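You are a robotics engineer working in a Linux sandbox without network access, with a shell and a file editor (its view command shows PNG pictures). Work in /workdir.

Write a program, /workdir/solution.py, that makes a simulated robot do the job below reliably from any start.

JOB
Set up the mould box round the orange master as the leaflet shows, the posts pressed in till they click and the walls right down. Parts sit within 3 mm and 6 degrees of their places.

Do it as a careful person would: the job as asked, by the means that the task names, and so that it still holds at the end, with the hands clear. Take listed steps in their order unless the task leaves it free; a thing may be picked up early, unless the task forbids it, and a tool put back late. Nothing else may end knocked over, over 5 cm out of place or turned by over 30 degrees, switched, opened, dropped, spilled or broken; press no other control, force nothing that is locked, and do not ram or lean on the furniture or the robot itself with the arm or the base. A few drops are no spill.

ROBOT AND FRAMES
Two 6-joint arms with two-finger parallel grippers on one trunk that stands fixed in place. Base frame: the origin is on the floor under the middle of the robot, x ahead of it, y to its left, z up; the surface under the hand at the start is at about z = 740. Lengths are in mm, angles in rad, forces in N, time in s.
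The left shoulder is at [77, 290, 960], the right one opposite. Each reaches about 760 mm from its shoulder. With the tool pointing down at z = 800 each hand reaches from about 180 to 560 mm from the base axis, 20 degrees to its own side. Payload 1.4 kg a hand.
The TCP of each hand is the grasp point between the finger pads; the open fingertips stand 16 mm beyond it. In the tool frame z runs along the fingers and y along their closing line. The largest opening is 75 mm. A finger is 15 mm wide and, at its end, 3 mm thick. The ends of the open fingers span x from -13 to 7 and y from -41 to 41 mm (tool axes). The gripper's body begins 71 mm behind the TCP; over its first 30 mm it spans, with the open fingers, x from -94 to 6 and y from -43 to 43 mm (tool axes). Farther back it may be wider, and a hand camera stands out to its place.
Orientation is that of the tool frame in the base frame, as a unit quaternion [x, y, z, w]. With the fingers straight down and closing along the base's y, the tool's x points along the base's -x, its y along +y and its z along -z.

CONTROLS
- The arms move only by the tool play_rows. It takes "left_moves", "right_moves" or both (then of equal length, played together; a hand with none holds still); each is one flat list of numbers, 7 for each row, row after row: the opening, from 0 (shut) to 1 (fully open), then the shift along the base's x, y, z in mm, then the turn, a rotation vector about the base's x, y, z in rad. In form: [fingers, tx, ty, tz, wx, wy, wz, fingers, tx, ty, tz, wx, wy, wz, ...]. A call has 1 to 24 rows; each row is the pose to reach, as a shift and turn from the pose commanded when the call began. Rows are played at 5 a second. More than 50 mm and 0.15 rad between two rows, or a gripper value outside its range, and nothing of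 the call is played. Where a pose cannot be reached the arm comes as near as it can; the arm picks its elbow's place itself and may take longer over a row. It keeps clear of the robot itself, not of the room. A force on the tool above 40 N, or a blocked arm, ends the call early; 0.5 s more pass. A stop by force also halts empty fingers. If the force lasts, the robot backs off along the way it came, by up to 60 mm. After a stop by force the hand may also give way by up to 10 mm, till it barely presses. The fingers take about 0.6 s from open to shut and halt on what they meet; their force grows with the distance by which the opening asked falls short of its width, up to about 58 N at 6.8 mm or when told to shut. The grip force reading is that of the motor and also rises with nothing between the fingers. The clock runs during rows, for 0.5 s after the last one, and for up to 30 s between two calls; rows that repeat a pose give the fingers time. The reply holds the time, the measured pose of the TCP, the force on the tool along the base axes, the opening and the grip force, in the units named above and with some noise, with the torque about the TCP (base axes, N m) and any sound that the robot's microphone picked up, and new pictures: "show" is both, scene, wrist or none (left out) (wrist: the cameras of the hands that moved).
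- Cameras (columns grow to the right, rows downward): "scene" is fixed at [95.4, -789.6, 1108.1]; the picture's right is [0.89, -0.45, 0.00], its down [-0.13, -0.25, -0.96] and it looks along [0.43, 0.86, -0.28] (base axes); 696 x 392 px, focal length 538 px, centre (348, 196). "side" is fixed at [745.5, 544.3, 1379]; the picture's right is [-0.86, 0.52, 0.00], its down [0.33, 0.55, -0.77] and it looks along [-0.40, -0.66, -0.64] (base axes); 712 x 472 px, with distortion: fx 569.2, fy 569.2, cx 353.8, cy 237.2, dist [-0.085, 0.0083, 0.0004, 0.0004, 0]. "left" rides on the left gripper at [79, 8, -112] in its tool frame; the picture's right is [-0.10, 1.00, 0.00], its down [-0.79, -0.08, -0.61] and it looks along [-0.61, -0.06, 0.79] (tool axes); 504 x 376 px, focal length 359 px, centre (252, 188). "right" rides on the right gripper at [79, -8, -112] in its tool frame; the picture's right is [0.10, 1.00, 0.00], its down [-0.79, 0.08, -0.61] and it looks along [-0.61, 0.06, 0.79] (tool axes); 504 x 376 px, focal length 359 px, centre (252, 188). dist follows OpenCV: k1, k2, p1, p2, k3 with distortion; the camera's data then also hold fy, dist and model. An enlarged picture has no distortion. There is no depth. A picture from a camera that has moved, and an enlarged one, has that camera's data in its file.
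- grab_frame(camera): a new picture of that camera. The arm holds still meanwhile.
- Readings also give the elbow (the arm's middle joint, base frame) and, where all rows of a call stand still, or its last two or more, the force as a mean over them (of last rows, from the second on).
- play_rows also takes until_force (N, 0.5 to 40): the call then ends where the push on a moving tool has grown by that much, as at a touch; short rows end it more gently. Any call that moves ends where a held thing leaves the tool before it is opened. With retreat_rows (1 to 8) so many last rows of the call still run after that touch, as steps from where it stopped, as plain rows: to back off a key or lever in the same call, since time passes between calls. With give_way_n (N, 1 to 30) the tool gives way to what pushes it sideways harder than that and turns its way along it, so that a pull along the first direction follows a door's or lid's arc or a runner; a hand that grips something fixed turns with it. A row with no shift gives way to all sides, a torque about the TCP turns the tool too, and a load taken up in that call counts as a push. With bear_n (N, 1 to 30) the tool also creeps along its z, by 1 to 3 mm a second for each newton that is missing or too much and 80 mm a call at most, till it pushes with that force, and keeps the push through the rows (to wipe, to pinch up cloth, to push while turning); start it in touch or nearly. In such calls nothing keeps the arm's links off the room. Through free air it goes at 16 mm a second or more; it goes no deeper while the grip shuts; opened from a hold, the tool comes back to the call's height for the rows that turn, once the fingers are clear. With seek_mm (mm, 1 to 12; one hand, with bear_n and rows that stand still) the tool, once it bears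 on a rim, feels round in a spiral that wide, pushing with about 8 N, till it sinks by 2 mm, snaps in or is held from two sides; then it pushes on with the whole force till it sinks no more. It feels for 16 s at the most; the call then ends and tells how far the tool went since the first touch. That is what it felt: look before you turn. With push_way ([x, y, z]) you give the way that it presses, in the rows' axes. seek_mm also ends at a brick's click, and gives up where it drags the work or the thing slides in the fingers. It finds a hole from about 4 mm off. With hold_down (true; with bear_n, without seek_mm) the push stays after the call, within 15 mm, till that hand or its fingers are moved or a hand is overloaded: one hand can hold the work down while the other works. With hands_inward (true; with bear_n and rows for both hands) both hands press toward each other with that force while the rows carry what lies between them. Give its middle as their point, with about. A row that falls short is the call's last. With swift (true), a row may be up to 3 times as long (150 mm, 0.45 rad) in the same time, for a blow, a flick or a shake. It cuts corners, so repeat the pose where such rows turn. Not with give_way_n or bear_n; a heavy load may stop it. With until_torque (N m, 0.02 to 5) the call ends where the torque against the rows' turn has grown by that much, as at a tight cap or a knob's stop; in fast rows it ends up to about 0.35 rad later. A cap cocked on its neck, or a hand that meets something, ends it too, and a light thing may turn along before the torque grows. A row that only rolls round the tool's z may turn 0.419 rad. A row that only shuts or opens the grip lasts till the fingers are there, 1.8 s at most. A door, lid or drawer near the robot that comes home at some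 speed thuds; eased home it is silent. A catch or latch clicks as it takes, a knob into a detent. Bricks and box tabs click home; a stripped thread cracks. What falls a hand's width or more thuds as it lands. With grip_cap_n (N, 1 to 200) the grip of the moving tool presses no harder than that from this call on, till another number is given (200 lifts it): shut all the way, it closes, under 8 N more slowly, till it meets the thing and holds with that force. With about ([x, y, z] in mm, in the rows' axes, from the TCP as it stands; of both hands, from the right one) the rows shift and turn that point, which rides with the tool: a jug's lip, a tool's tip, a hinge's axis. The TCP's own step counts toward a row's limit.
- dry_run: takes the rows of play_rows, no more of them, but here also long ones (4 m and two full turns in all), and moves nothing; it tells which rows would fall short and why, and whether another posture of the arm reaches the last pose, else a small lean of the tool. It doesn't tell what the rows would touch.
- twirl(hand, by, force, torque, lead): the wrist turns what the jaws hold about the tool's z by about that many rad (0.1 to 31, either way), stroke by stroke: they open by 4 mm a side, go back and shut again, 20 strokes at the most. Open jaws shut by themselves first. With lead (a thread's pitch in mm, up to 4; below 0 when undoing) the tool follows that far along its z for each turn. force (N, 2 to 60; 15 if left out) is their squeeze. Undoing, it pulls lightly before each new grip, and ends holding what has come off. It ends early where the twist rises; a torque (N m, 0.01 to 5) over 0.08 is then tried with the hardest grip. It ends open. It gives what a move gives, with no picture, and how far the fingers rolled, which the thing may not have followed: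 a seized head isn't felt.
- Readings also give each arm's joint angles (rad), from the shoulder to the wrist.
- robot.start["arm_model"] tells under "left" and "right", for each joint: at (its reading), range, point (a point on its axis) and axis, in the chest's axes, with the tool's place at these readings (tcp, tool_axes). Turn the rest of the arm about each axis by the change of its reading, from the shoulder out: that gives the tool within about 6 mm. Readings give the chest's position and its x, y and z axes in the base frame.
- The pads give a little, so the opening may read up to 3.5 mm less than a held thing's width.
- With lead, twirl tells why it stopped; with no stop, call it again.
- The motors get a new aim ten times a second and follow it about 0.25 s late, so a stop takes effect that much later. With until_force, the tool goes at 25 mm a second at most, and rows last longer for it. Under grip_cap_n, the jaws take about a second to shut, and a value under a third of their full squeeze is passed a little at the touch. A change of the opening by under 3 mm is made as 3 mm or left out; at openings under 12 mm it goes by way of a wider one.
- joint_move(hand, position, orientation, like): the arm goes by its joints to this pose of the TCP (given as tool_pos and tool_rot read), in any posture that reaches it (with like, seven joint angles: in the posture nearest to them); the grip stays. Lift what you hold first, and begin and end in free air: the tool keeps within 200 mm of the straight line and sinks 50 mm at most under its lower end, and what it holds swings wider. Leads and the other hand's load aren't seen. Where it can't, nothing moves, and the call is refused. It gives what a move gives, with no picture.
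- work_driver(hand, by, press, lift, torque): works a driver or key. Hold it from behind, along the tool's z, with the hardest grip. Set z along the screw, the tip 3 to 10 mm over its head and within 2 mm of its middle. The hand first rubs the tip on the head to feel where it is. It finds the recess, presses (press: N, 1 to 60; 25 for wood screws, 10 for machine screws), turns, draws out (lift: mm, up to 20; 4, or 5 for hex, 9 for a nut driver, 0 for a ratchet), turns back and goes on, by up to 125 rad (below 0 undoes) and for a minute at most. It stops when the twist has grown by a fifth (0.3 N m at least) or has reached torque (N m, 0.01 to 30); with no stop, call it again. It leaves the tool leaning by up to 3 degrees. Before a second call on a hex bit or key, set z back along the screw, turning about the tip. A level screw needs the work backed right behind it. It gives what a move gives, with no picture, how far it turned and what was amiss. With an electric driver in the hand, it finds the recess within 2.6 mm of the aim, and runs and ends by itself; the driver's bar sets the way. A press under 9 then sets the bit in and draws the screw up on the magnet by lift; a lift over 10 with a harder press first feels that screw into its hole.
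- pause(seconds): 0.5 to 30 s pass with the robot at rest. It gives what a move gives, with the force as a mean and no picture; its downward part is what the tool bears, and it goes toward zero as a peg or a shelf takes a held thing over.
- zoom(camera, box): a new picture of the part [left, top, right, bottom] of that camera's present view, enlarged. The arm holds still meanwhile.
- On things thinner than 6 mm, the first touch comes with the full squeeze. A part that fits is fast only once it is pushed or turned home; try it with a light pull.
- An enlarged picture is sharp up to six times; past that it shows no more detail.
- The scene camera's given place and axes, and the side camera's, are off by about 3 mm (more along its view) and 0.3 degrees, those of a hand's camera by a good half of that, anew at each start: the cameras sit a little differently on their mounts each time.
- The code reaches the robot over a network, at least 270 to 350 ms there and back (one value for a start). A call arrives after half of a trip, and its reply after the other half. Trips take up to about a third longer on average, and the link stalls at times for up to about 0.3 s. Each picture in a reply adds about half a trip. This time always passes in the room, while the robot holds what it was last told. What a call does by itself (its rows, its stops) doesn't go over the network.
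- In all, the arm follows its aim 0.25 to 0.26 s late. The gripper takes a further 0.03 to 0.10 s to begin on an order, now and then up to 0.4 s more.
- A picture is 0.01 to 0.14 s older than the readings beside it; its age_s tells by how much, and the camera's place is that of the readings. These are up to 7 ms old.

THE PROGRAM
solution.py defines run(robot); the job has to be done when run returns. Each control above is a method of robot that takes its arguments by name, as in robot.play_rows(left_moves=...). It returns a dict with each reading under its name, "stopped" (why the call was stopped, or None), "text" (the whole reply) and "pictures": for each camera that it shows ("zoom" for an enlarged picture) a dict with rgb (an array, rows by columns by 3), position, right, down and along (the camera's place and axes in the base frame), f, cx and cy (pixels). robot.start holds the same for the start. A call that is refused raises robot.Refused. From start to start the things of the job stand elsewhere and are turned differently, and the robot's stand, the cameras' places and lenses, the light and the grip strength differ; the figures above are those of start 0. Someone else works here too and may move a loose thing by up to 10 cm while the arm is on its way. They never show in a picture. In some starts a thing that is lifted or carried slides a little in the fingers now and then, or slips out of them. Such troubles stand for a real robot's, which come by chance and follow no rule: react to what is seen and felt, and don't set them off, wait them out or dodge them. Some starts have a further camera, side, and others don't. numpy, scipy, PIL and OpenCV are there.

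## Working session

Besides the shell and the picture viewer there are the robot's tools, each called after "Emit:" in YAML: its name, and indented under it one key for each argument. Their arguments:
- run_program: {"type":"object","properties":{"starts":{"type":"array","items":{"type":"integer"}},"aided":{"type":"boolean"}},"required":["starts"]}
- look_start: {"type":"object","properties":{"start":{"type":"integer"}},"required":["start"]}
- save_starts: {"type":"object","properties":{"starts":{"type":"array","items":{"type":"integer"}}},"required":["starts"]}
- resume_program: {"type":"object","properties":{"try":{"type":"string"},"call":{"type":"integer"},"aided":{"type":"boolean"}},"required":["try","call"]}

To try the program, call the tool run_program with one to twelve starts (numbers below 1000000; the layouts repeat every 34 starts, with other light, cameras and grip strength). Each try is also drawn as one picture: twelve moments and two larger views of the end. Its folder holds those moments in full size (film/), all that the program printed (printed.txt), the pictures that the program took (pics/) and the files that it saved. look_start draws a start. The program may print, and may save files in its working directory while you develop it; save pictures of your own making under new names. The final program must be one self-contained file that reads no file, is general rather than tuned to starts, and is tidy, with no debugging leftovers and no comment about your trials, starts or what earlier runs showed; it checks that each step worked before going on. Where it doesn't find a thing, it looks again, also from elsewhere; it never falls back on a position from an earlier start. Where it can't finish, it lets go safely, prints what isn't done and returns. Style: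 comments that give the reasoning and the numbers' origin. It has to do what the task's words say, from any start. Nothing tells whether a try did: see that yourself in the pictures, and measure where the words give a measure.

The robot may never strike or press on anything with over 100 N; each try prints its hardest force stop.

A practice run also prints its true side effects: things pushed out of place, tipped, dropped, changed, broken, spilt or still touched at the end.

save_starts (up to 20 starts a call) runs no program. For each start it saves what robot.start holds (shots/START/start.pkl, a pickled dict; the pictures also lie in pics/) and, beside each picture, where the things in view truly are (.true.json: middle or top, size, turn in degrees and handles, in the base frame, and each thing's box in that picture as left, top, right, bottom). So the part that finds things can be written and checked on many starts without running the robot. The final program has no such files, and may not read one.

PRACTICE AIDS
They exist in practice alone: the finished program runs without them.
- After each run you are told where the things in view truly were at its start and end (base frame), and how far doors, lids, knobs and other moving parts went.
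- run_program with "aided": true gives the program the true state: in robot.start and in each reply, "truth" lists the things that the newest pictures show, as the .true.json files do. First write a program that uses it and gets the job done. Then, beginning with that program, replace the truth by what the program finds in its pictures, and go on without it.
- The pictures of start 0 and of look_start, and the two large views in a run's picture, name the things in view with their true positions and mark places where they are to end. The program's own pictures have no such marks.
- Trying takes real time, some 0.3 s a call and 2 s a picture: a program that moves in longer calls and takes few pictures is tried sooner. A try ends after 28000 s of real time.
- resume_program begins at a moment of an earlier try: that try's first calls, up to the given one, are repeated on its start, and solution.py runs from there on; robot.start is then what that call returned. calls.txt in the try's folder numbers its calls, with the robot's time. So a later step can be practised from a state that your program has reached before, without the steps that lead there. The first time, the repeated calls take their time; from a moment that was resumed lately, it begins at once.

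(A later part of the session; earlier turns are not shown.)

```bash
cd /workdir; cp /tmp/final_v8.py solution.py; cp /tmp/final_v8.py final_v8_backup.py; cat src/h_job.py
```

```text
# ---------------------------------------------------------------- the job

MOVES, MISHAPS = 100, 20    # the job takes 11 to 17 moves when nothing goes wrong


def between_pads(change):
    """Of a change of pose in the tool's axes, the part that flat pads allow: a slide along them and a turn in their plane."""
    pad = np.array([0, 0, 8.0])
    R = rot(rotvec(change[:3, :3]) * [0, 1, 0])
    return pose(R, apply(change, pad) * [1, 0, 1] - R @ pad)


class Job(Scene):

    def __init__(self, robot):
        super().__init__(robot)
        # A refused call, or a fit that breaks down on a poor picture, is a mishap like any other.
        self.mishaps = Trouble, robot.Refused, ArithmeticError, LookupError, TypeError, ValueError, cv2.error

    # ------------------------------------------------------------ measuring

    def slides(self, arm, seen, aside):
        """The likeliest poses of a held part that has slid and turned between the pads; a camera may be off by `aside`."""
        turned = [arm.tool @ between_pads(pose(rot([0, a * DEG, 0]))) @ arm.in_hand for a in range(-40, 41, 4)]
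        shifts = lattice(16 + aside, aside / 2, 20 + aside) @ arm.tool[:3, :3].T
        return [T for view, covers in seen for T in sweep(view, arm.held.kind.shape, turned, shifts, covers)]

    def see_held(self, arm, views, loose=True):
        """Measures how the part sits between the fingers; while it is hidden, the last measure stands."""
        kind, axes = arm.held.kind, arm.tool[:3, :3]
        seen = [(view, self.covers(view, arm.held)) for view in views]
        seen = [(view, covers) for view, covers in seen if shown(view, kind.shape, arm.part, covers) > 0.2]
        if seen:
            T, support = best_fit(seen, kind.shape, arm.part, [], (2, 1, 2, 1, 2, 1), 3, axes)
            # Seen edge-on alone, a flat part would seem to have slid anywhere.
            telling = len(seen) > 1 or kind not in (WHITE, BLUE, BRIDGE)
            if loose and telling and (support < 0.55 or farthest(kind, arm.part, T) > 2.5):
                T, support = best_fit(seen, kind.shape, arm.part, self.slides(arm, seen, 0), (2, 1, 2, 1, 3, 1), 3, axes)
            self.robot.note("held", arm.side, kind.name, support, arm.in_hand, inv(arm.tool) @ T, arm.tool)  #DEV
            if support > 0.35:
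                arm.in_hand = inv(arm.tool) @ T

    def measure(self, arm, thing, reach=4, loose=True):
        """Brings a part, held or just let go, and the plate up to date, as the working arm's readings have them.

        A hand's camera judges distance badly, and sees a wall only edge-on; so the idle arm's camera watches from
        the side. Gives how well the pictures bear out the part (None if it is hidden).
        """
        views, T = [arm.picture()], arm.part if arm.held else thing.T
        if self.watcher:
            views.append(self.watcher.zoom(np.vstack([apply(self.plate.T, PLATE.corners), apply(T, thing.kind.corners)])))
        plates = [self.see_plate(view, r, thing) for view, r in zip(views, (reach, 7))]
        if all(seen is None for seen in plates):
            raise Moved("the plate isn't where it was")
        if plates[0] is not None:
            self.set_plate(plates[0])
        if plates[-1] is None:
            views = views[:1]
        elif len(views) > 1:
            views[1].move(self.plate.T @ inv(plates[1]))
        if arm.held:
            self.see_held(arm, views, loose)
        # Last, all is fitted together: the plate (doubt 0), the part (1), and the place of the second camera (2).
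        T, shape, sights = arm.part if arm.held else thing.T, self.assembly(thing), []
        for i, view in enumerate(views):
            covers = self.covers(view, thing)
            if shown(view, thing.kind.shape, T, covers) > 0.2:
                sights.append((view, thing.kind.shape, T, covers, [1, 2][:i + 1]))
        showing, from_side = len(sights), any(2 in indices for *_, indices in sights)
        rest = [other for other in self.built() if other is not thing]
        sights += [(view, shape, self.plate.T, self.covers(view, self.plate, *rest), [0, 2][:i + 1])
                   for i, view in enumerate(views) if plates[i] is not None]
        # The pads leave a held part little play across them. Only a view from the side tells a free part's height.
        if arm.held:
            own = doubt(apply(T, thing.kind.middle), (1.5, 0.7, 1.5, 1, 1.5, 1), arm.tool[:3, :3])
        else:
            own = doubt(apply(T, thing.kind.middle), (1, 1, 3 if from_side else 0.05, 1, 1, 1))
        doubts = [doubt(self.plate.middle, (3, 3, 2, 0.4, 0.4, 1)), own, doubt(self.plate.middle, (3, 3, 3, 0.3, 0.3, 0.3))]
        (plate, part, _), supports = fit_together(sights, doubts, 2.5 if arm.held else 4)
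        self.set_plate(plate @ self.plate.T)
        if arm.held:
            arm.in_hand = inv(arm.tool) @ part @ T
        else:
            thing.T = part @ T
        self.robot.note("joint", thing.kind.name, supports, showing, T, part @ T, self.plate.T, [(v.side, v.pose) for v in views], _, [(t.kind.name, t.place) for t in self.built() if t is not thing])  #DEV
        return supports[:showing].max() if showing else None

    def offset(self, arm, place, q=None):
        """How far the held part's tip and its axes are off a place on the plate (base axes; mm, rad)."""
        tip = pose(None, arm.held.kind.tip)
        return np.r_[gap(self.plate.T @ place @ tip, arm.true.forward(arm.q if q is None else q) @ arm.in_hand @ tip)]

    def tool_at(self, arm, place, height):
        """The tool pose that has the held part this high over a place on the plate."""
        return shifted(self.plate.T @ place, height * UP) @ inv(arm.in_hand)

    # ------------------------------------------------------------ taking a part

    def face(self, arm, tool, points, share):
        """Goes above a tool pose if that shows a share of the points; else to where the camera faces them."""
        above = arm.above(tool, self.height() - 15)
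        if arm.sees(above[None], points)[0] >= share:
            self.travel(arm, above)
        elif not self.turn_to(arm, points.mean(0), 240, 0, 15):
            raise Trouble("the %s arm's camera can't be brought there" % arm.side)

    def come_down(self, arm, goal):
        """Straight down onto a tool pose, by way of the travelling height if the hand isn't above it."""
        shift, turn = gap(arm.tool, goal)
        if np.hypot(*shift[:2]) > 15 or np.linalg.norm(turn) > 12 * DEG or not arm.aim_known:
            self.travel(arm, goal)
        else:
            over = shifted(goal, -min(shift[2] / 2, 0) * UP)
            arm.follow(np.vstack([arm.line(arm.tool, over), arm.line(over, goal)]), 15)

    def land(self, arm, goal):
        """The last stretch to a tool pose, with the fingertips to 2 mm: half the play that they have in a tight spot."""
        def errors(q):
            shift, turn = gap(arm.true.forward(q) @ pose(None, [0, 0, 12]), goal @ pose(None, [0, 0, 12]))
            return np.r_[shift / 2.0, turn / (2.5 * DEG)]
        arm.straight(goal, 12)
        if np.abs(errors(arm.q)).max() > 6:
            raise Trouble("the %s hand has met something" % arm.side)
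        arm.settle(errors, 4)

    def spy(self, arm, thing):
        """Brings a part up to date before the hand comes down on it; someone may have moved it."""
        if thing.place is not None:
            self.measure(arm, thing, 8)
            return
        if thing.astray:
            T, support = self.examine(arm, thing.kind, [thing.T], [thing])
            found = Thing(thing.kind, T) if support is None or support > 0.35 else None
        else:
            found = [Thing(thing.kind, T) for _, T in self.sighted(arm, arm.picture(), thing.kind, thing.middle, 22, [thing])]
            found = found[0] if found else self.confirm(arm, thing.kind, thing.T, [thing])
        if found is None:
            raise Moved("the %s isn't where it was" % thing.kind.name)
        thing.T = like_turn(thing.kind, found.T, thing.T)

    def close_on(self, move, sure=False):
        """From a little way off: looks once more, unless `sure` also whether the part is there, and grips it."""
        arm, thing, kind = move.arm, move.thing, move.thing.kind
        T, support = self.examine(arm, kind, [thing.T], [thing])
        self.robot.note("near", "%.2f" % (support or 0), gap(thing.T, T)[0])  #DEV
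        if support is not None and (support < 0.35 and not sure or farthest(kind, thing.T, T) > 14):
            raise Trouble("the %s isn't under the hand" % kind.name)
        tool = like_turn(kind, T if thing.astray else levelled(kind, T), thing.T) @ move.grip
        self.land(arm, tool)
        self.robot.note("landed", gap(arm.tool, tool))  #DEV
        if kind in (WHITE, BLUE) and move.width > 40 and not self.partner(arm).held:
            arm.sink([0, 0, 16], 6)         # a flat wall's edges are but 5 mm high: the fingertips go down till they touch
        arm.grip(0.0)
        self.robot.note("gripped", arm.width, gap(arm.tool, tool))  #DEV
        # The pads give, so the opening reads up to 3.5 mm less than the part's width.
        if not max(move.width - 4, 2) < arm.width < move.width + 2:
            raise Trouble("the %s wasn't gripped" % kind.name)
        arm.in_hand = between_pads(inv(arm.tool) @ tool) @ inv(move.settled)
        arm.held, arm.snapped, thing.place, thing.failures = thing, False, None, 0

    def approach(self, move):
        """Goes above a part and makes sure that it still lies as planned. Gives the move's tool pose, brought up to date."""
        arm, thing, on_part = move.arm, move.thing, inv(move.thing.T) @ move.tool
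        arm.opening = 75.0
        self.face(arm, move.tool, apply(thing.T, thing.kind.corners), 0.9)
        arm.take_aim()
        self.spy(arm, thing)
        shift, turn = gap(move.tool, thing.T @ on_part)
        self.robot.note("take", arm.side, thing.kind.name, move.tool @ inv(on_part), thing.T, on_part, getattr(move, "opening", 0))  #DEV
        if np.linalg.norm(shift) > 12 or np.linalg.norm(turn) > 10 * DEG:
            raise Trouble("the %s lies otherwise than it did" % thing.kind.name)
        return thing.T @ on_part

    def grasp(self, move):
        """Goes to a part and grips it; the fingers come down along the faces that they are to grip."""
        tool = self.approach(move)
        across = move.thing.T[:3, :3] @ move.across
        move.arm.opening = move.opening
        self.come_down(move.arm, shifted(tool, 30 * unit(UP - across * across[2])))
        self.close_on(move)

    def draw(self, pull):
        """Draws a part over the table with the shut fingertips, and looks where it has got to."""
        arm, thing = pull.arm, pull.thing
        print("PULL", thing.kind.name, arm.side, thing.middle.round(), pull.way.round(), round(pull.cost, 1), len(self.robot.log))  #DEV
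        thing.failures += 1
        tool = self.approach(pull)
        arm.opening = 0.0
        self.come_down(arm, shifted(tool, 30 * UP))
        self.land(arm, shifted(tool, 6 * UP))
        # Of 7 N, the joints' friction leaves about half on the way: enough for the rubber pads to take the part along.
        for goal in (tool, shifted(tool, pull.way)):
            arm.straight(goal, 6, arm.leaning(apply(arm.tool, [0, 0, 16]), 7))
        thing.T = shifted(thing.T, gap(tool, arm.tool)[0] * [1, 1, 0])
        arm.relax()
        arm.clear_of(self.height())
        arm.opening = 75.0
        self.face(arm, arm.tool, apply(thing.T, thing.kind.corners), 0.9)
        self.spy(arm, thing)
        print("PULLED", thing.middle.round())  #DEV

    def pass_on(self, giver, tool, move):
        """Holds the part out at a tool pose, and has the other hand take it."""
        taker, thing, kind = move.arm, giver.held, giver.held.kind
        self.robot.note("pass", giver.side, thing.kind.name, move.cost, tool, move.tool, move.settled)  #DEV
        self.travel(giver, tool)
        thing.T, thing.astray, support = giver.part, True, 0
        # In such postures the arms disagree by up to 10 mm, so the taker first sees for itself where the part is.
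        self.post_watcher(giver, kind.shape, thing.T, giver.tool[None], thing.middle)
        if self.watcher:
            view = taker.picture()
            seen = [(view, self.covers(view, thing))]
            slid = self.slides(giver, seen, 8)
            T, support = best_fit(seen, kind.shape, thing.T, slid, (3, 2, 3, 2, 3, 2), 6, giver.tool[:3, :3])
            self.robot.note("offered", kind.name, support, thing.T, T, view.pose)  #DEV
            self.park(taker)
            thing.T = like_turn(kind, T, thing.T) if support > 0.4 else thing.T
        if farthest(kind, giver.part, thing.T) > 14:
            giver.in_hand = between_pads(inv(giver.tool) @ thing.T @ inv(giver.in_hand)) @ giver.in_hand
            raise Trouble("the %s has slid in the fingers" % kind.name)
        taker.opening, self.parked = move.opening, None
        try:
            taker.travel(backed(thing.T @ move.grip), self.height())
            self.close_on(move, support > 0.4)
            giver.held = None
        finally:
            idle = giver if taker.held else taker
            self.working = self.partner(idle)
            idle.grip(min(max(idle.opening, idle.width + 12), 75))
            idle.straight(backed(idle.tool), 12)
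            self.park(idle)

    # ------------------------------------------------------------ setting it down

    def turn_costs(self, arm, goal, on_plate):
        """For each like turn of a goal for the held part: how awkward it is, and the opening to let go with."""
        kind = arm.held.kind
        rise, sight = (kind.entry + HOVER, landmarks(self.plate)) if on_plate else (LIFT, None)
        # The plan kept 0.03 rad off the limits; a millimetre of difference in the grip shouldn't undo it.
        return tool_costs(arm, goal @ kind.turns @ inv(arm.in_hand), round(arm.width), self.others(arm.held), rise, sight, -0.03)

    def best_turn(self, arm, goal, on_plate, begun=None):
        """The like turn of a goal for the held part that suits the arm best, and the opening to let go with."""
        kind, (costs, openings) = arm.held.kind, self.turn_costs(arm, goal, on_plate)
        if np.isinf(costs.min()):
            raise Trouble("the %s can't be set there as it is held" % kind.name)
        # A turn that has been begun with is kept as long as it can be.
        costs -= [100 * np.array_equal(turn, begun) for turn in kind.turns]
        return kind.turns[costs.argmin()], openings[costs.argmin()]

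    def lower(self, arm, place, height, force):
        """Straight toward a height above the place, and on till the part bears down with this force."""
        lean = arm.leaning(apply(arm.part, arm.held.kind.tip), force)
        arm.straight(self.tool_at(arm, place, height), 6, lean)
        self.robot.note("press", force, self.offset(arm, place), "")  #DEV

    def line_up(self, arm, place):
< truncated lines 260-271 >
...  for attempt in range(6):
            if attempt in (0, 3) or np.abs(errors(arm.q)).max() > 6:
                q = arm.solve(self.tool_at(arm, place, kind.entry))[0][0]
                self.come_down(arm, arm.true.forward(arm.sunk(q, apply(arm.in_hand, kind.tip), -HOVER)))
            else:
                arm.settle(errors, 5)
            self.watch(arm, place)
            self.measure(arm, arm.held)
            self.robot.note("hover", errors(arm.q))  #DEV
            if np.abs(errors(arm.q)).max() < 1.4:
                break

    def watch(self, arm, place):
        """Has the idle arm watch the held part go into a place, unless it already does."""
        if not self.watcher:
            kind = arm.held.kind
            T = shifted(self.plate.T @ place, kind.entry * UP)
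            tools = np.array([self.tool_at(arm, place, height) for height in (kind.entry, 0)])
            self.post_watcher(arm, kind.shape, T, tools, (apply(T, kind.middle) + self.plate.middle) / 2)

    def enter(self, arm, place, aside):
        """Tries to bring the held part a little way into its place, aiming `aside` of it; tells whether it went in."""
        kind, aim = arm.held.kind, place @ pose(None, [*aside, 0])
        wall = kind in (WHITE, BLUE)
        if wall:
            # A wall has but 0.5 mm of play lengthwise. So the corner nearer the shoulder goes 7 mm ahead, in the middle
            # of its 5 mm deep slot, and is then drawn to the slot's back, which brings the other corner over its own.
            end = kind.corners[:, 0].max() * np.sign((self.plate.T @ place)[:3, 0] @ (arm.true.origin - self.plate.middle))
            aim, drawn = (aim @ pose(rot([0, 3.5 / end, 0]), [x * np.sign(end), 0, 3.5]) for x in (-1.8, 2.5))
        self.line_up(arm, aim)
        arm.sink(apply(arm.in_hand, kind.tip), self.offset(arm, aim)[2] - kind.entry + (5 if wall else 7))
        self.robot.note("sunk0", self.offset(arm, aim))  #DEV
        if wall:
            self.lower(arm, drawn, kind.entry - 12, 0)
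        self.lower(arm, place, max(kind.entry - (18 if wall else 10), 0), 2)
        self.measure(arm, arm.held)
        self.robot.note("sunk", self.offset(arm, place))  #DEV
        return self.offset(arm, place)[2] < kind.inside and np.linalg.norm(self.offset(arm, place)[3:5]) < 5 * DEG

    def seat(self, arm, place):
        """Takes an entered part right down; tells whether it is there."""
        if arm.held.kind is POST:
            # A post clicks at 12 to 20 N. If the robot ends the push first, it may still have clicked.
            with suppress(Stopped):
                for force in (12, 16, 20, 24, 28):
                    if not arm.snapped:
                        self.lower(arm, place, 0, force)
            return arm.snapped
        for force in (3, 6, 9):
            # Step by step, so that a part that sticks isn't leant on.
            for height in np.arange(self.offset(arm, place)[2] - 20, 0, -20):
                self.lower(arm, place, height, 0)
                if self.offset(arm, place)[2] > height + 10:
                    return False
            self.lower(arm, place, 0, force)
            self.measure(arm, arm.held, loose=False)
            self.robot.note("pressed", self.offset(arm, place), arm.snapped)  #DEV
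            if self.offset(arm, place)[2] < 1.5:
                return True
        return False

    def release(self, arm, opening):
        """Opens the fingers and lifts them clear of the part."""
        arm.relax()
        thing = arm.let_go()
        arm.grip(opening)
        arm.clear_of(apply(thing.T, thing.kind.corners)[:, 2].max() + 8)

    def lay_down(self, arm, goal):
        """Sets the held part down on the table: to 6 mm over it, then by the shoulder alone till it rests."""
        thing = arm.held
        turn, opening = self.best_turn(arm, goal, False)
        self.travel(arm, shifted(goal @ turn @ inv(arm.in_hand), 25 * UP))
        self.see_held(arm, [arm.picture()])
        self.land(arm, shifted(goal @ turn @ inv(arm.in_hand), 6 * UP))
        arm.sink(apply(arm.in_hand, thing.kind.middle), 10)
        self.release(arm, opening)
        thing.T, thing.astray = levelled(thing.kind, thing.T), False

    def leave(self, arm, place, opening):
        """Lets go of a part that is built in, and looks whether it stays in its place and is right down."""
        thing, clicked = arm.held, arm.snapped and arm.held.kind is POST
        thing.place = place if clicked else shifted(place, max(self.offset(arm, place)[2], 0) * UP)
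        thing.astray, thing.home = False, clicked
        self.release(arm, opening)
        arm.grip(75.0)
        thing.T = self.plate.T @ thing.place
        if not clicked:
            support = self.measure(arm, thing)
            self.robot.note("placed", thing.kind.name, support or 0, gap(self.plate.T @ place, like_turn(thing.kind, thing.T, self.plate.T @ place)))  #DEV
            if support is not None and support < 0.3 or not self.lodge(thing):
                thing.place, thing.astray = None, True
                raise Moved("the %s didn't stay in its place" % thing.kind.name)

    def build_in(self, arm, place):
        """Carries the held part to a place on the plate and builds it in."""
        kind = arm.held.kind
        turn, opening = self.best_turn(arm, self.plate.T @ place, True)
        self.travel(arm, arm.above(self.tool_at(arm, place @ turn, kind.entry + HOVER + 10), self.height() - 10))
        arm.take_aim()
        self.watch(arm, place @ turn)
        self.measure(arm, arm.held, 8)
        # Where the pictures mislead, they do so alike each time: later tries aim a little aside.
        for aside in ((0, 0), (0, 0), (1.7, 0), (-1.7, 0), (0, 1.7), (0, -1.7)):
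            turn, opening = self.best_turn(arm, self.plate.T @ place, True, turn)
            if self.enter(arm, place @ turn, aside):
                # A post that is held aslant would turn in the fingers before it clicks: it is left loose, to be taken anew.
                aslant = kind is POST and abs(arm.in_hand[2, 2]) < np.cos(39 * DEG)
                if aslant or self.seat(arm, place @ turn):
                    return self.leave(arm, place @ turn, opening)
            arm.rise(kind.entry + HOVER - self.offset(arm, place @ turn)[2], 8)
        arm.shunned.append(self.tool_at(arm, place @ turn, 0))
        arm.held.failures += 1
        raise Trouble("the %s didn't go in" % kind.name)

    # ------------------------------------------------------------ the steps

    def todo(self):
        """The kind of part that the leaflet's next step takes; None when all are done."""
        return next((kind for kind in COUNTS if len(self.free_places(kind))), None)

    def plan(self, kind):
        """The next move for a part of this kind. One that sits loosely in its place, or has fallen, may be in the others' way."""
        if self.missing(kind):
            raise Missing("a %s is missing" % kind.name)
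        parts = [thing for thing in self.of_kind(kind) if not thing.home]
        for thing in parts:
            if thing.place is None:
                thing.T = rested(thing, [slab for slab in self.things if slab.kind not in COUNTS])
        first = [thing for thing in parts if thing.place is not None] or [thing for thing in parts if thing.astray]
        for some in [first, parts] if 0 < len(first) < len(parts) else [parts]:
            move = next_move(self.arms, self.things, some, self.plate, self.free_places(kind), self.bare)
            if move:
                return move
        # What stands in a holder would take the holder along, and a round part would tip or roll.
        flat = [thing for thing in parts if (thing.astray or thing.middle[2] < TABLE + 15) and not kind.round and thing.failures < 4]
        pull = min((pull for thing in flat for pull in pulls(self.arms, self.things, thing)), key=lambda pull: pull.cost, default=None)
        if pull is None:
            raise Moved("no way was found to move a %s" % kind.name)
        return pull

    def make(self, move):
        """Takes a part and brings it to its place, or a stage nearer."""
        arm, thing, old_place = move.arm, move.thing, move.thing.place
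        self.robot.note("move", thing.kind.name, move.arm.side, move.cost, move.settled, move.place)  #DEV
        try:
            self.grasp(move)
        except Trouble as trouble:
            arm.shunned.append(move.tool)
            thing.failures += 1
            if thing.failures > 1:
                thing.place, thing.astray = None, True
                raise Moved(str(trouble))
            raise
        if old_place is not None and move.place is not None and np.allclose(old_place[:2, 3], move.place[:2, 3]):
            place = inv(self.plate.T) @ like_turn(thing.kind, self.plate.T @ move.place, arm.part)
            if thing.kind is not POST:
                self.watch(arm, place)
            self.measure(arm, thing, loose=False)
            if self.seat(arm, place):
                return self.leave(arm, place, move.opening)
        arm.rise(LIFT + thing.kind.entry * (old_place is not None), 8)
        if move.place is not None:
            self.build_in(arm, move.place)
        elif move.goal is not None:
            self.lay_down(arm, move.goal)

    def carry_on(self, arm):
        """Plans anew for a part that is still in the hand: to a free place, down onto the table, or into the other hand."""
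        thing, kind, places = arm.held, arm.held.kind, self.free_places(arm.held.kind)
        arm.clear_of(self.height())
        self.see_held(arm, [arm.picture()])
        costs = [self.turn_costs(arm, self.plate.T @ place, True)[0].min() for place in places]
        if min(costs) < AWKWARD and thing.failures < 2:
            return self.build_in(arm, places[np.argmin(costs)])
        if kind not in (WHITE, BLUE):
            for poses, onward in stopovers(self.arms, self.others(thing), kind, self.plate, places, self.bare):
                totals = onward + [self.turn_costs(arm, T, False)[0].min() for T in poses]
                if np.isfinite(totals.min()):
                    thing.failures = 0
                    return self.lay_down(arm, poses[totals.argmin()])
        offer = meeting(arm, self.partner(arm), self.things, self.plate, places)
        if offer and (thing.failures > 1 or offer[1].cost < min(costs) + 2):
            return self.pass_on(arm, *offer)
        self.build_in(arm, places[np.argmin(costs)])

    def recover(self, trouble):
        """Gets the hands clear after something went wrong, and looks again at what may have changed."""
        for arm in (self.working, self.partner(self.working)):
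            if not arm.held and arm.lowest(arm.tool[None])[0] < self.height():
                arm.grip(min(max(arm.opening, arm.width + 8), 75))
            arm.clear_of(self.height())
        if isinstance(trouble, Moved):
            self.find_plate()
            if not self.find_strays():
                self.find_all()

    def check(self):
        """Looks at the finished box from all round; a part that fits clearly better elsewhere, or nowhere, is sought anew."""
        sides = self.look_round([self.working, self.partner(self.working)], self.plate.middle + 30 * UP)
        for thing in self.built():
            seen = [(view, [cover for cover in covers if cover[1] is not thing.T]) for view, covers in sides]
            seen = [(view, covers) for view, covers in seen if shown(view, thing.kind.shape, thing.T, covers) > 0.2]
            if seen and thing.kind is not POST:
                _, there = fit(seen, thing.kind.shape, thing.T, (0.7, 0.7, 0.7, 0.5, 0.5, 0.5), 1.5)
                T, best = fit(seen, thing.kind.shape, thing.T, (2, 2, 3, 1, 1, 1), 5)
                self.robot.note("check", thing.kind.name, len(seen), there, best, gap(thing.T, T))  #DEV
                if max(there, best) < 0.25 or best > there + 0.15 and np.linalg.norm(gap(thing.T, T)[0]) > 3:
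                    thing.place, thing.home, thing.astray = None, False, True
        if self.todo():
            raise Moved("a %s is out of its place" % self.todo().name)

    def work(self):
        """Does the leaflet's steps; after a mishap it looks again and plans anew."""
        self.calibrate()
        self.find_all()
        trouble, mishaps = None, 0
        for _ in range(MOVES):
            try:
                if trouble:
                    self.recover(trouble)
                    trouble = None
                if self.working.held:
                    self.carry_on(self.working)
                elif self.todo():
                    move = self.plan(self.todo())
                    (self.draw if isinstance(move, Pull) else self.make)(move)
                else:
                    return self.check()
            except self.mishaps as error:
                print("TROUBLE", type(error).__name__, str(error)[:70], len(self.robot.log))  #DEV
                if not isinstance(error, Trouble): traceback.print_exc(limit=-3, file=sys.stdout)  #DEV
                self.robot.note("trouble", str(error))  #DEV
                trouble = trouble if isinstance(trouble, Moved) else error
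                mishaps += 7 if isinstance(error, Missing) else 1       # three searches of the whole table are enough
                if mishaps > MISHAPS:
                    raise

    def put_away(self, arm):
        """Sets what the hand holds down on a bare spot of the table, turned as it is."""
        others, middle = self.others(arm.held), apply(arm.part, arm.held.kind.middle)
        lowest = min(apply(arm.part, arm.held.kind.corners)[:, 2].min(), apply(arm.tool, hand_points(75)[0])[:, 2].min())
        goals = [shifted(arm.tool, [*(spot - middle)[:2], TABLE + 3 - lowest])
                 for size in (60, 30) for spot in free_spots(others, size, self.bare)]
        goals = [goal for goal in goals if arm.solve(goal)[1][0] > 0.03 and clearance(goal[None], 75, others)[0] > -2]
        for goal in goals[:8]:
            with suppress(Stopped):
                self.travel(arm, goal)
                break
        self.release(arm, 75.0)

    def withdraw(self):
        """Takes both hands clear of everything, empty."""
        with suppress(*self.mishaps):
            self.recover(None)
        for arm in self.arms:
            with suppress(*self.mishaps):
                if arm.held:
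                    self.put_away(arm)
        for arm in (self.working, self.partner(self.working)):
            with suppress(*self.mishaps):
                self.park(arm)


def run(robot):
    job = Job(robot)
    try:
        job.work()
    except job.mishaps as trouble:
        print("Stopped: %s." % trouble)
    job.withdraw()
    done = [thing.kind for thing in job.built() if thing.home]
    left = ["%d x %s" % (count - done.count(kind), kind.name) for kind, count in COUNTS.items() if done.count(kind) < count]
    print("Not built in: %s." % ", ".join(left) if left else "The mould box is set up.")
```

```bash
cd /workdir; sed -n 1,60p src/a_kin.py; diff src_v8b/e_plan.py src/e_plan.py; diff src_v8b/c_parts.py src/c_parts.py; cat t70.py
```

```text
"""Builds the mould box in its leaflet's order: four posts, the master, white walls, blue walls, bridge, funnel.

The arms' readings are millimetres and degrees off, while the parts fit to within a millimetre. So the pictures
of the hands' cameras decide everything:

1. The base plate is seen from many postures, which gives each arm's joint errors.
2. The loose parts are found by their colours and by the edges of their shapes, each from two sides.
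3. A planner picks the part, the arm and the hold for the next step. A part that no single hold can bring to its
   place is set down and taken anew, or passed from hand to hand.
4. Over its place, part and plate are measured in the same pictures, one of them taken from the side by the idle
   arm. The part is lined up, let in and pressed home; a post only counts once its click is heard.
5. After a mishap (a part moved, slid or dropped) the program looks again and plans anew.

Lengths are in mm and forces in N. Poses are 4 x 4 matrices, in the base frame unless said otherwise.
"""
from contextlib import suppress
from functools import lru_cache
from itertools import islice, product

import numpy as np
import cv2
from scipy.linalg import block_diag
from scipy.optimize import least_squares
from scipy.spatial import ConvexHull
from scipy.spatial.transform import Rotation

UP = np.array([0.0, 0.0, 1.0])
DEG = np.pi / 180


# ---------------------------------------------------------------- poses (4 x 4, mm)

def pose(R=None, p=(0, 0, 0)):
    T = np.eye(4)
    if R is not None:
        T[:3, :3] = R
    T[:3, 3] = p
    return T


def inv(T):
    R = T[:3, :3].T
    return pose(R, -R @ T[:3, 3])


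def rot(v):
    return cv2.Rodrigues(np.asarray(v, float))[0]


def rotvec(R):
    return Rotation.from_matrix(R).as_rotvec()


def rot_z(a):
    return rot([0, 0, a])


def apply(T, pts):
    return np.asarray(pts, float) @ T[:3, :3].T + T[:3, 3]

234a235,276
> # ---------------------------------------------------------------- where no hold fits
> 
> class Pull:
>     """One arm bears on a thing with its shut fingertips, and draws it a way over the table."""
> 
>     def __init__(self, cost, arm, thing, tool, way):
>         self.cost, self.arm, self.thing, self.tool, self.way = cost, arm, thing, tool, way
> 
> 
> def presses(arm, part):
>     """Tool poses that set the shut fingertips on a part's upper face: 18 mm from its edges, or in its middle."""
>     half, up = np.ptp(part.kind.corners, axis=0) / 2, part.T[2, :3]
>     inside = np.maximum(half - 18, 0) * list(product((-1, 0, 1), repeat=3))
>     face = np.unique(np.where(np.abs(up) == np.abs(up).max(), half * np.sign(up), inside), axis=0)
>     return np.array([pose(rot_z(np.arctan2(*(at - arm.true.origin)[1::-1]) + turn * DEG), at)
>                      @ hold(np.zeros(3), tilt) @ pose(rot_z(roll * DEG), [-4, 0, 0])
>                      for at in apply(part.T, part.kind.middle + face)
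>                      for turn in (-20, 0, 20) for tilt in (0, 20, 35, 45, 50, 55, 60) for roll in (0, -60, 60)])
> 
> 
> def pulls(arms, things, part):
>     """The ways to draw a part to where it is easier to take, or at least nearer and freer."""
>     others, points = [thing for thing in things if thing is not part], apply(part.T, part.kind.shape.points)
> 
>     def room(way):
>         return min(thing.distance(points + way).min() for thing in others)
> 
>     # The part comes no nearer than 8 mm to any other thing, and doesn't go out toward the leaflet.
>     ways = [way for way in np.vstack([ring(25, 0, 12), ring(45, 0, 12)]) if way[0] < max(625 - points[:, 0].max(), 1)
>             and min(room(share * way) for share in (0.25, 0.5, 0.75, 1)) > min(room(0), 8) - 0.5]
>     starts = [(arm, presses(arm, part)) for arm in arms]
>     starts = [(arm, tools, tool_costs(arm, pose(None, 6 * UP) @ tools, 0, things, LIFT)[0]) for arm, tools in starts]
>     starts = [(arm, tools[np.isfinite(costs)], costs[np.isfinite(costs)]) for arm, tools, costs in starts]
>     for way, (arm, tools, costs) in product(ways, [start for start in starts if len(start[1])]):
>         costs = costs + sum(tool_costs(arm, pose(None, share * way) @ tools, 0, others, LIFT)[0] for share in (0.5, 1))
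>         if np.isfinite(costs.min()):
>             after = min(pick_costs(taker, part.kind, [shifted(part.T, way)], others)[0].min() for taker in arms)
>             far = np.linalg.norm(part.middle + way - arm.true.origin)
>             cost = costs.min() / 2 + min(after, 4 * AWKWARD) + (far - min(room(way), 30)) / 10
>             yield Pull(cost, arm, part, tools[costs.argmin()], way)
> 
> 
230a231
>     # The fingertips stay 12 mm past its nearest corner: pinched by that corner, it would shoot away.
234c235,236
<              for x in (0, -22, 22, -50, 50) for skew in (0, -15, 15, -30, 30, -40, 40, -48, 48)
---
>              for x in (0, -22, 22, -36, 36, -50, 50) for skew in (0, -15, 15, -30, 30, -40, 40, -48, 48)
>              if (69 - abs(x)) * np.cos(skew * DEG) - 13 * abs(np.sin(skew * DEG)) > 12
# the bridge step on every layout under random joint offsets, with pulls simulated as plain shifts
from feas import *
from multiprocessing import Pool
def one(a_):
    s,seed=a_; rng=np.random.default_rng(seed); t0=time.time()
    for a in arms: a.true.set_offsets(rng.normal(size=6)*[0.6,0.4,0.5,1.5,1.5,2.5]*DEG)
    things=true_things(truth(s)); plate=[t for t in things if t.kind is PLATE][0]; b=[t for t in things if t.kind is BRIDGE][0]
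    for a in arms: a.far=max([625]+[apply(t.T,t.kind.corners)[:,0].max() for t in things])
    b.T=shifted(b.T,[*rng.normal(size=2)*1.5,0])
    things=[t for t in things if t.kind not in (POST,MASTER,WHITE,BLUE)]+[Thing(k,plate.T@p) for k,ps in STEPS[:4] for p in ps]
    places=np.array(STEPS[4][1]); out=''
    for it in range(5):
        m=next_move(arms,things,[b],plate,places,lambda s,r:True)
        if m is None:
            p=min(pulls(arms,things,b),key=lambda p:p.cost,default=None)
            if p is None: out+=' NONE'; break
            out+=' PULL%s%s:%.0f'%(p.arm.side[0],p.way[:2].round(),p.cost); b.T=shifted(b.T,0.85*p.way); continue
        y=m.grip[:3,1]; out+=' %s x%.0f s%.0f %s%.0f'%(m.arm.side[0],abs(apply(m.grip,[1,0,16])[0]),np.degrees(np.arctan2(abs(y[0]),abs(y[1]))),':' if m.place is not None else '>' if m.goal is not None else '^',m.cost)
        if m.place is not None or m.goal is None: break
        b.T=m.goal
    return 'L%d/%d%s  %.0fs'%(s,seed,out,time.time()-t0)
if __name__=='__main__':
    with Pool(2) as p:
        for r in p.imap(one,[(int(s),k) for s in sys.argv[2:] for k in range(int(sys.argv[1]))]): print(r,flush=True)
```

```bash
cd /workdir; cat src/e_plan.py
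```

```text
# ---------------------------------------------------------------- where the hand fits

# Costs weigh risks against each other: about 1 for an easy pose, 4 where the hand has but a millimetre of room
# or a joint is near its limit, and infinite for what can't be done.
ROOM = 10.0         # more room than this makes no difference
PLAYS = (9, 4)      # gap between each open finger and the part: as wanted, and in a tight spot


def clearance(tools, width, things):
    """For each tool pose the least room (mm) between the hand and things or furniture."""
    points, keep_off = hand_points(int(width))
    top = max([TABLE] + [apply(thing.T, thing.kind.corners)[:, 2].max() for thing in things]) + ROOM
    room = np.full(len(tools), ROOM)
    for first in range(0, len(tools), 200):
        some = tools[first:first + 200]
        world = (points @ some[:, :3, :3].transpose(0, 2, 1) + some[:, None, :3, 3]).astype(np.float32)
        x, z = world[:, :, 0], world[:, :, 2]
        platform = np.maximum(x - 186, z - 910)       # the robot's own ends at x 160, z 890, and it keeps off by itself
        least = (np.minimum(z - TABLE, platform) - keep_off).min(1)
        which, point = np.nonzero((z < top) & (least > -ROOM)[:, None])
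        low = world[which, point]
        for thing in things:
            reach = np.linalg.norm(thing.kind.corners - thing.kind.middle, axis=1).max() + ROOM
            near = ((low - thing.middle.astype(np.float32)) ** 2).sum(1) < reach ** 2
            if near.any():
                np.minimum.at(least, which[near], thing.distance(low[near]) - keep_off[point[near]])
        room[first:first + 200] = np.minimum(least, ROOM)
    return room


def tool_costs(arm, tools, width, things, rise, sight=None, spare=0.03):
    """How awkward each tool pose is (inf: impossible), and the opening to use.

    The tool must be able to rise straight by `rise`, and from up there its camera should show the points in `sight`.
    Each joint keeps `spare` rad off its limit.
    """
    raised = tools.copy()
    raised[:, 2, 3] += rise
    q, margin = arm.solve(tools)
    margin = np.minimum(margin, arm.solve(raised)[1])
    # Past 60 degrees the wrist's yaw nears the posture where pitch and roll are one axis.
    able = np.flatnonzero((margin > spare) & (tools[:, 2, 2] < -0.4) & (np.abs(q[:, 4] - np.pi / 2) < 1.1))
    costs, openings, shut = np.full(len(tools), np.inf), np.zeros(len(tools)), np.zeros(len(tools))
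    # The open fingers may straddle something that they would meet as they shut.
    shut[able] = clearance(tools[able], width, things)
    able = able[shut[able] > -1]
    for play, extra in zip(PLAYS, (0, 1)):
        opening = min(width + 2 * play, 75)
        room = np.minimum(clearance(tools[able], opening, things), shut[able])
        cost = extra + 4 / np.maximum(room, 1) + 8 * np.maximum(1 - room, 0) + 0.12 / np.clip(margin[able], 0.03, 0.5)
        cost[room <= -1] = np.inf
        better = cost < costs[able]
        costs[able[better]], openings[able[better]] = cost[better], opening
        able = able[room < np.minimum(shut[able], ROOM / 2)]
    # Within 30 mm and 13 degrees of a pose that has failed, the same may well happen again.
    for T in arm.shunned:
        alike = (tools[:, :3, :3] * T[:3, :3]).sum((1, 2)) > 1 + 2 * np.cos(13 * DEG)
        costs += 2.5 * (alike & (np.linalg.norm(tools[:, :3, 3] - T[:3, 3], axis=1) < 30))
    if sight is not None:
        costs += 0.15 / (arm.sees(raised, sight) + 0.01)
    return costs, openings


def grip_costs(arm, kind, poses, things, rise, wanted=None, sight=None):
    """For each of the part's poses and each way to hold it: the cost, tool pose and opening of its best like turn."""
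    tools = np.asarray(poses)[:, None, None] @ kind.turns[None, None] @ kind.holds[None, :, None]
    costs, openings = np.full(tools.shape[:3], np.inf), np.zeros(tools.shape[:3])
    for width in np.unique(kind.widths):
        some = (kind.widths == width) & (True if wanted is None else wanted)
        if some.any():
            found = tool_costs(arm, tools[:, some].reshape(-1, 4, 4), width, things, rise, sight)
            costs[:, some], openings[:, some] = (a.reshape(len(tools), -1, len(kind.turns)) for a in found)
    i, j = np.indices(costs.shape[:2])
    best = costs.argmin(2)
    return costs[i, j, best], tools[i, j, best], openings[i, j, best]


# ---------------------------------------------------------------- what to move next

LIFT = 16.0         # straight up by this much, a part is free of its holder
HOVER = 7.0         # the gap at which a part is lined up over its lead-in: two of the joints' jerks
AWKWARD = 8.0       # from this cost on, a move is weighed against laying the part down and taking it anew


class Move:
    """One arm takes a thing by one of its holds and sets it down at a goal: a place on the plate, or on the table.

    With no goal it only takes it.
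    """

    def __init__(self, cost, arm, thing, hold_index, tool, opening, goal=None, place=None):
        self.cost, self.arm, self.thing, self.tool, self.opening = cost, arm, thing, tool, opening
        self.goal, self.place = goal, place
        kind, self.grip = thing.kind, inv(thing.T) @ tool
        self.settled, self.width = kind.holds[kind.settled[hold_index]], kind.widths[kind.settled[hold_index]]
        # The normal of the faces that are gripped, in the thing's axes.
        self.across = (self.grip @ inv(kind.holds[hold_index]) @ self.settled)[:3, 1]


def pick_costs(arm, kind, poses, things, wanted=None):
    """As grip_costs, for taking the part: with the holds' own costs."""
    costs, tools, openings = grip_costs(arm, kind, poses, things, LIFT, wanted)
    # Gripped askew, the bridge swings round on the table, and shouldn't sweep anything along.
    for i, j in np.argwhere(np.isfinite(costs) & ~kind.square) if kind is BRIDGE else []:
        swung = apply(tools[i, j] @ inv(kind.holds[kind.settled[j]]), kind.shape.points)
        if swung[:, 0].max() > arm.far + 15 or any(thing.distance(swung).min() < 4 for thing in things):
            costs[i, j] += AWKWARD
    return costs + kind.costs, tools, openings


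def landmarks(plate):
    """Points all over the plate's top: the more of them a picture holds, the better it tells the plate's place."""
    return apply(plate.T, [(x, y, PLATE_TOP) for x in range(-80, 81, 20) for y in range(-66, 67, 22)])


def put_costs(arm, kind, poses, things, wanted, plate=None):
    """For each pose, on the plate if that is given, and each hold by which the thing was taken: the cost of setting it there."""
    rise, sight = (kind.entry + HOVER, landmarks(plate)) if plate else (LIFT, None)
    settled = np.isin(np.arange(len(wanted)), kind.settled[wanted])
    return grip_costs(arm, kind, poses, things, rise, settled, sight)[0][:, kind.settled]


def end_costs(arm, kind, things, plate, places):
    """For each hold that lies flat on the pads: the least cost of building the part in at one of the places."""
    return np.where(kind.square, put_costs(arm, kind, plate.T @ places, things, kind.square, plate).min(0), np.inf)


def free_spots(things, size, bare):
    """Points of the table that were seen to be bare and where a thing of this radius has room, roomiest first."""
    spots = np.array([(x, y, TABLE + 8) for x in range(250, 600, 35) for y in range(-260, 430, 35)])
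    room = np.min([thing.distance(spots) for thing in things], 0) - size
    order = np.argsort(-np.minimum(room, 45) + 0.02 * np.hypot(spots[:, 0] - 420, spots[:, 1]))
    return (spot * [1, 1, 0] for spot in spots[order[room[order] > 14]] if bare(spot, size + 8))


def direct_moves(arms, things, part, plate, places):
    """The cheapest move of a part to each of the places that it can be brought to."""
    kind, others, moves = part.kind, [thing for thing in things if thing is not part], []
    for arm in arms:
        (picks,), (tools,), (openings,) = pick_costs(arm, kind, [part.T], others)
        for costs, place in zip(picks + put_costs(arm, kind, plate.T @ places, others, np.isfinite(picks), plate), places):
            best = costs.argmin()
            if np.isfinite(costs[best]):
                moves.append(Move(costs[best], arm, part, best, tools[best], openings[best], plate.T @ place, place))
    return moves


def stopovers(arms, things, kind, plate, places, bare):
    """For one free spot after another: the ways to rest a part there, and what it costs to bring it on to one of the places."""
    ends = [end_costs(arm, kind, things, plate, places) for arm in arms]
    rest = next(T for T in kind.rests if apply(T, kind.corners)[:, 2].min() < TABLE + 1.5)
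    yaws = [0] if kind.round else np.arange(0, 360 if rest[2, 2] < 0.5 else 180, 20)
    for spot in islice(free_spots(things, np.hypot(*apply(rest, kind.corners)[:, :2].T).max(), bare), 80):
        poses = np.array([pose(rot_z(yaw * DEG), spot) @ rest for yaw in yaws])
        onward = np.min([(pick_costs(arm, kind, poses, things, np.isfinite(end))[0] + end).min(1)
                         for arm, end in zip(arms, ends)], 0)
        if np.isfinite(onward).any():
            yield poses[np.isfinite(onward)], onward[np.isfinite(onward)]


def detour(arms, things, part, plate, places, bare):
    """The cheapest move that lays a part down where it can be taken anew and brought to one of the places, or None."""
    kind, others, best = part.kind, [thing for thing in things if thing is not part], None
    picks = [(arm, *(a[0] for a in pick_costs(arm, kind, [part.T], others))) for arm in arms]
    picks = [pick for pick in picks if np.isfinite(pick[1]).any()]
    for tried, (poses, onward) in enumerate(stopovers(arms, others, kind, plate, places, bare) if picks else []):
        if best is not None and tried > 24:
            break
        for arm, costs, tools, openings in picks:
            costs = costs + put_costs(arm, kind, poses, others, np.isfinite(costs)) + onward[:, None]
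            i, j = np.unravel_index(costs.argmin(), costs.shape)
            if costs[i, j] < (best.cost if best else np.inf):
                best = Move(costs[i, j], arm, part, j, tools[j], openings[j], poses[i])
    return best


def cheapest_move(arms, things, parts, plate, places, bare):
    """The cheapest move of one of these like parts to, or toward, one of the places; or None."""
    best = min((move for part in parts for move in direct_moves(arms, things, part, plate, places)),
               key=lambda move: move.cost, default=None)
    # A wall stood on the table is easily knocked over, so it makes no stopover.
    if (best is None or best.cost > AWKWARD) and parts[0].kind not in (WHITE, BLUE):
        for part in parts:
            move = detour(arms, things, part, plate, places, bare)
            if move and move.cost + 2 < (best.cost if best else np.inf):
                return move
    return best


def pick_up(arms, things, parts, plate, places):
    """The cheapest way to take one of the parts at all, best so that the other hand can take it over and build it in; or None."""
    moves = []
    for part, (arm, other) in product(parts, (arms, arms[::-1])):
        kind, others = part.kind, [thing for thing in things if thing is not part]
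        (costs,), (tools,), (openings,) = pick_costs(arm, kind, [part.T], others)
        order = np.argsort(costs)[:np.isfinite(costs).sum()]
        order = order[np.sort(np.unique(kind.settled[order], return_index=True)[1])]
        if len(order):
            ends = end_costs(other, kind, others, plate, places) + kind.costs
            k, total = handy(arm, other, kind, kind.settled[order], costs[order], ends)
            moves.append(Move(total, arm, part, order[k], tools[order[k]], openings[order[k]]))
    return min(moves, key=lambda move: move.cost, default=None)


def first_of_two(arms, things, parts, plate, places):
    """Of two like parts and two places, the direct move that is cheapest together with the one that must follow; or None."""
    def total(move):
        after = [thing for thing in things if thing is not move.thing] + [Thing(move.thing.kind, move.goal)]
        left = places[[not np.array_equal(place, move.place) for place in places]]
        following = direct_moves(arms, after, parts[move.thing is parts[0]], plate, left)
        return move.cost + min([other.cost for other in following] + [3 * AWKWARD])
    return min((move for part in parts for move in direct_moves(arms, things, part, plate, places)), key=total, default=None)


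def next_move(arms, things, parts, plate, places, bare):
    """The move to make next for one of these like parts, or None."""
    kind, hardness = parts[0].kind, []
    if kind in (WHITE, BLUE) and len(parts) == len(places) == 2:
        return first_of_two(arms, things, parts, plate, places) or pick_up(arms, things, parts, plate, places)
    standing = [part for part in parts if not part.lying]
    for i, place in enumerate(places):
        filled = [thing for thing in things if thing not in parts] + [Thing(kind, plate.T @ T) for T in np.delete(places, i, 0)]
        hardness.append(min((end_costs(arm, kind, filled, plate, place[None]) + kind.costs).min() for arm in arms))
    # The place that would be hardest to get at once the others are filled goes first.
    for i in np.argsort(hardness)[::-1] if standing else []:
        move = cheapest_move(arms, things, standing, plate, places[i:i + 1], bare)
        if move:
            return move
    # A lying post is first stood loosely in whichever socket suits a slanting hand, and taken on from there.
    return cheapest_move(arms, things, parts, plate, places, bare) or pick_up(arms, things, parts, plate, places)


# ---------------------------------------------------------------- where no hold fits

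class Pull:
    """One arm bears on a thing with its shut fingertips, and draws it a way over the table."""

    def __init__(self, cost, arm, thing, tool, way):
        self.cost, self.arm, self.thing, self.tool, self.way = cost, arm, thing, tool, way


def presses(arm, part):
    """Tool poses that set the shut fingertips on a part's upper face: 18 mm from its edges, or in its middle."""
    half, up = np.ptp(part.kind.corners, axis=0) / 2, part.T[2, :3]
    inside = np.maximum(half - 18, 0) * list(product((-1, 0, 1), repeat=3))
    face = np.unique(np.where(np.abs(up) == np.abs(up).max(), half * np.sign(up), inside), axis=0)
    return np.array([pose(rot_z(np.arctan2(*(at - arm.true.origin)[1::-1]) + turn * DEG), at)
                     @ hold(np.zeros(3), tilt) @ pose(rot_z(roll * DEG), [-4, 0, 0])
                     for at in apply(part.T, part.kind.middle + face)
                     for turn in (-20, 0, 20) for tilt in (0, 20, 35, 45, 50, 55, 60) for roll in (0, -60, 60)])


def pulls(arms, things, part):
    """The ways to draw a part to where it is easier to take, or at least nearer and freer."""
    others, points = [thing for thing in things if thing is not part], apply(part.T, part.kind.shape.points)

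    def room(way):
        return min(thing.distance(points + way).min() for thing in others)

    # The part comes no nearer than 8 mm to any other thing, and doesn't go out toward the leaflet.
    ways = [way for way in np.vstack([ring(25, 0, 12), ring(45, 0, 12)]) if way[0] < max(625 - points[:, 0].max(), 1)
            and min(room(share * way) for share in (0.25, 0.5, 0.75, 1)) > min(room(0), 8) - 0.5]
    starts = [(arm, presses(arm, part)) for arm in arms]
    starts = [(arm, tools, tool_costs(arm, pose(None, 6 * UP) @ tools, 0, things, LIFT)[0]) for arm, tools in starts]
    starts = [(arm, tools[np.isfinite(costs)], costs[np.isfinite(costs)]) for arm, tools, costs in starts]
    for way, (arm, tools, costs) in product(ways, [start for start in starts if len(start[1])]):
        costs = costs + sum(tool_costs(arm, pose(None, share * way) @ tools, 0, others, LIFT)[0] for share in (0.5, 1))
        if np.isfinite(costs.min()):
            after = min(pick_costs(taker, part.kind, [shifted(part.T, way)], others)[0].min() for taker in arms)
            far = np.linalg.norm(part.middle + way - arm.true.origin)
            cost = costs.min() / 2 + min(after, 4 * AWKWARD) + (far - min(room(way), 30)) / 10
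            yield Pull(cost, arm, part, tools[costs.argmin()], way)


# ---------------------------------------------------------------- from hand to hand

def backed(tools, by=70.0):
    """Tool poses drawn back along the fingers, far enough to be clear of a part that they held."""
    return tools @ pose(None, [0, 0, -by])


def spacing(arm, q, other, other_q):
    """The least gap between the two arms, over these postures of each."""
    (points, sizes), (balls, radii) = arm.body(q), other.body(other_q)
    return (np.linalg.norm(points[:, None] - balls, axis=2) - sizes[:, None] - radii).min()


def takeovers(kind, in_hand, width, order):
    """The holds in this order by which a second hand keeps clear of the one that holds the part, as they come and go.

    Gives each hold's index, its tool pose in the first hand's tool axes, and the opening to come with.
    """
    hand = hand_shape(min(round(width) + 12, 75), True)
    for i, turn in product(order, kind.turns[::1 + kind.round]):
        T, opening = in_hand @ turn @ kind.holds[i], min(int(kind.widths[i]) + 2 * PLAYS[0], 75)
        points, keep_off = hand_points(opening)
        on_the_way = T, backed(T, 25), backed(T, 50), shifted(T, 25 * UP), shifted(T, 50 * UP)
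        if all((hand.distance(apply(U, points)) - keep_off).min() > 3 for U in on_the_way):
            yield i, T, opening


def mid_air_costs(arm, tools):
    """How awkward it is to come to each tool pose along the fingers, which shouldn't point upward."""
    q, margin = arm.solve(tools)
    margin = np.minimum(margin, arm.solve(backed(tools))[1])
    able = (margin > 0.08) & (np.abs(q[:, 4] - np.pi / 2) < 1.0) & (tools[:, 2, 2] < 0.1)
    return np.where(able, 0.3 / np.clip(margin, 0.08, 0.6) + tools[:, 2, 2], np.inf)


def offers(giver, in_hand, width, taker, kind, worth):
    """The ways to pass on a part that is held thus, cheapest first; `worth` is what each hold will cost the taker afterwards.

    Gives the cost, the giver's tool pose, and the index of the taker's hold, its tool pose and its opening.
    """
    # Poses are drawn by chance from the space that both arms reach, high over the things.
    tools = np.tile(np.eye(4), (12000, 1, 1))
    tools[:, :3, :3] = Rotation.random(len(tools), 0).as_matrix()
    middles = np.random.default_rng(0).uniform([340, -120, TABLE + 200], [520, 120, TABLE + 280], (len(tools), 3))
    tools[:, :3, 3] = middles - tools[:, :3, :3] @ apply(in_hand, kind.middle)
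    own = mid_air_costs(giver, tools)
    tools, own, found, offered = tools[np.isfinite(own)], own[np.isfinite(own)], [], set()
    for i, T, opening in takeovers(kind, in_hand, width, np.flatnonzero(np.isfinite(worth) & kind.square)):
        costs = own + mid_air_costs(taker, tools @ T) + worth[i]
        found += [(costs[k], tools[k], i, tools[k] @ T, opening) for k in np.argsort(costs)[:4] if np.isfinite(costs[k])]
    for cost, tool, i, taking, opening in sorted(found, key=lambda offer: offer[0]):
        (given, gone), (taken, coming) = giver.solve([tool, backed(tool)])[0], taker.solve([taking, backed(taking)])[0]
        # At the meeting itself the balls that stand for the hands may overlap.
        if (i not in offered and spacing(giver, given, taker, taken) > -25
                and spacing(giver, given, taker, np.linspace(coming, taker.berth, 8)) > 0
                and spacing(taker, taken, giver, np.linspace(gone, giver.berth, 8)) > 0):
            offered.add(i)
            yield cost, tool, i, taking, opening


def handy(giver, taker, kind, holds, costs, ends):
    """Which of these holds, cheapest first, is best for passing the part to a hand that builds it in; and the whole cost."""
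    totals = []
    for i, cost in islice(zip(holds, costs), 60 if np.isfinite(ends).any() else 1):
        totals.append(cost + next(offers(giver, inv(kind.holds[i]), kind.widths[i], taker, kind, ends), [5 * AWKWARD])[0])
        if totals[-1] < cost + AWKWARD:
            break
    return np.argmin(totals), min(totals)


def meeting(giver, taker, things, plate, places):
    """Where the giver should hold its part out, and the taker's move; or None."""
    thing, kind, others = giver.held, giver.held.kind, [thing for thing in things if thing is not giver.held]
    back, ends = (end_costs(arm, kind, others, plate, places) for arm in (giver, taker))
    offer = next(offers(giver, giver.in_hand, giver.width, taker, kind, ends + kind.costs), None)
    if offer is None:
        # A hand that can't build the part in holds it out in its turn.
        interim = list(offers(giver, giver.in_hand, giver.width, taker, kind, 5 * AWKWARD + kind.costs))
        if not interim:
            return None
        costs, _, holds, _, _ = zip(*interim)
        offer = interim[handy(taker, giver, kind, holds, costs, back + kind.costs)[0]]
    cost, tool, i, taking, opening = offer
    thing.T = tool @ giver.in_hand
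    return tool, Move(cost, taker, thing, i, taking, opening)
```

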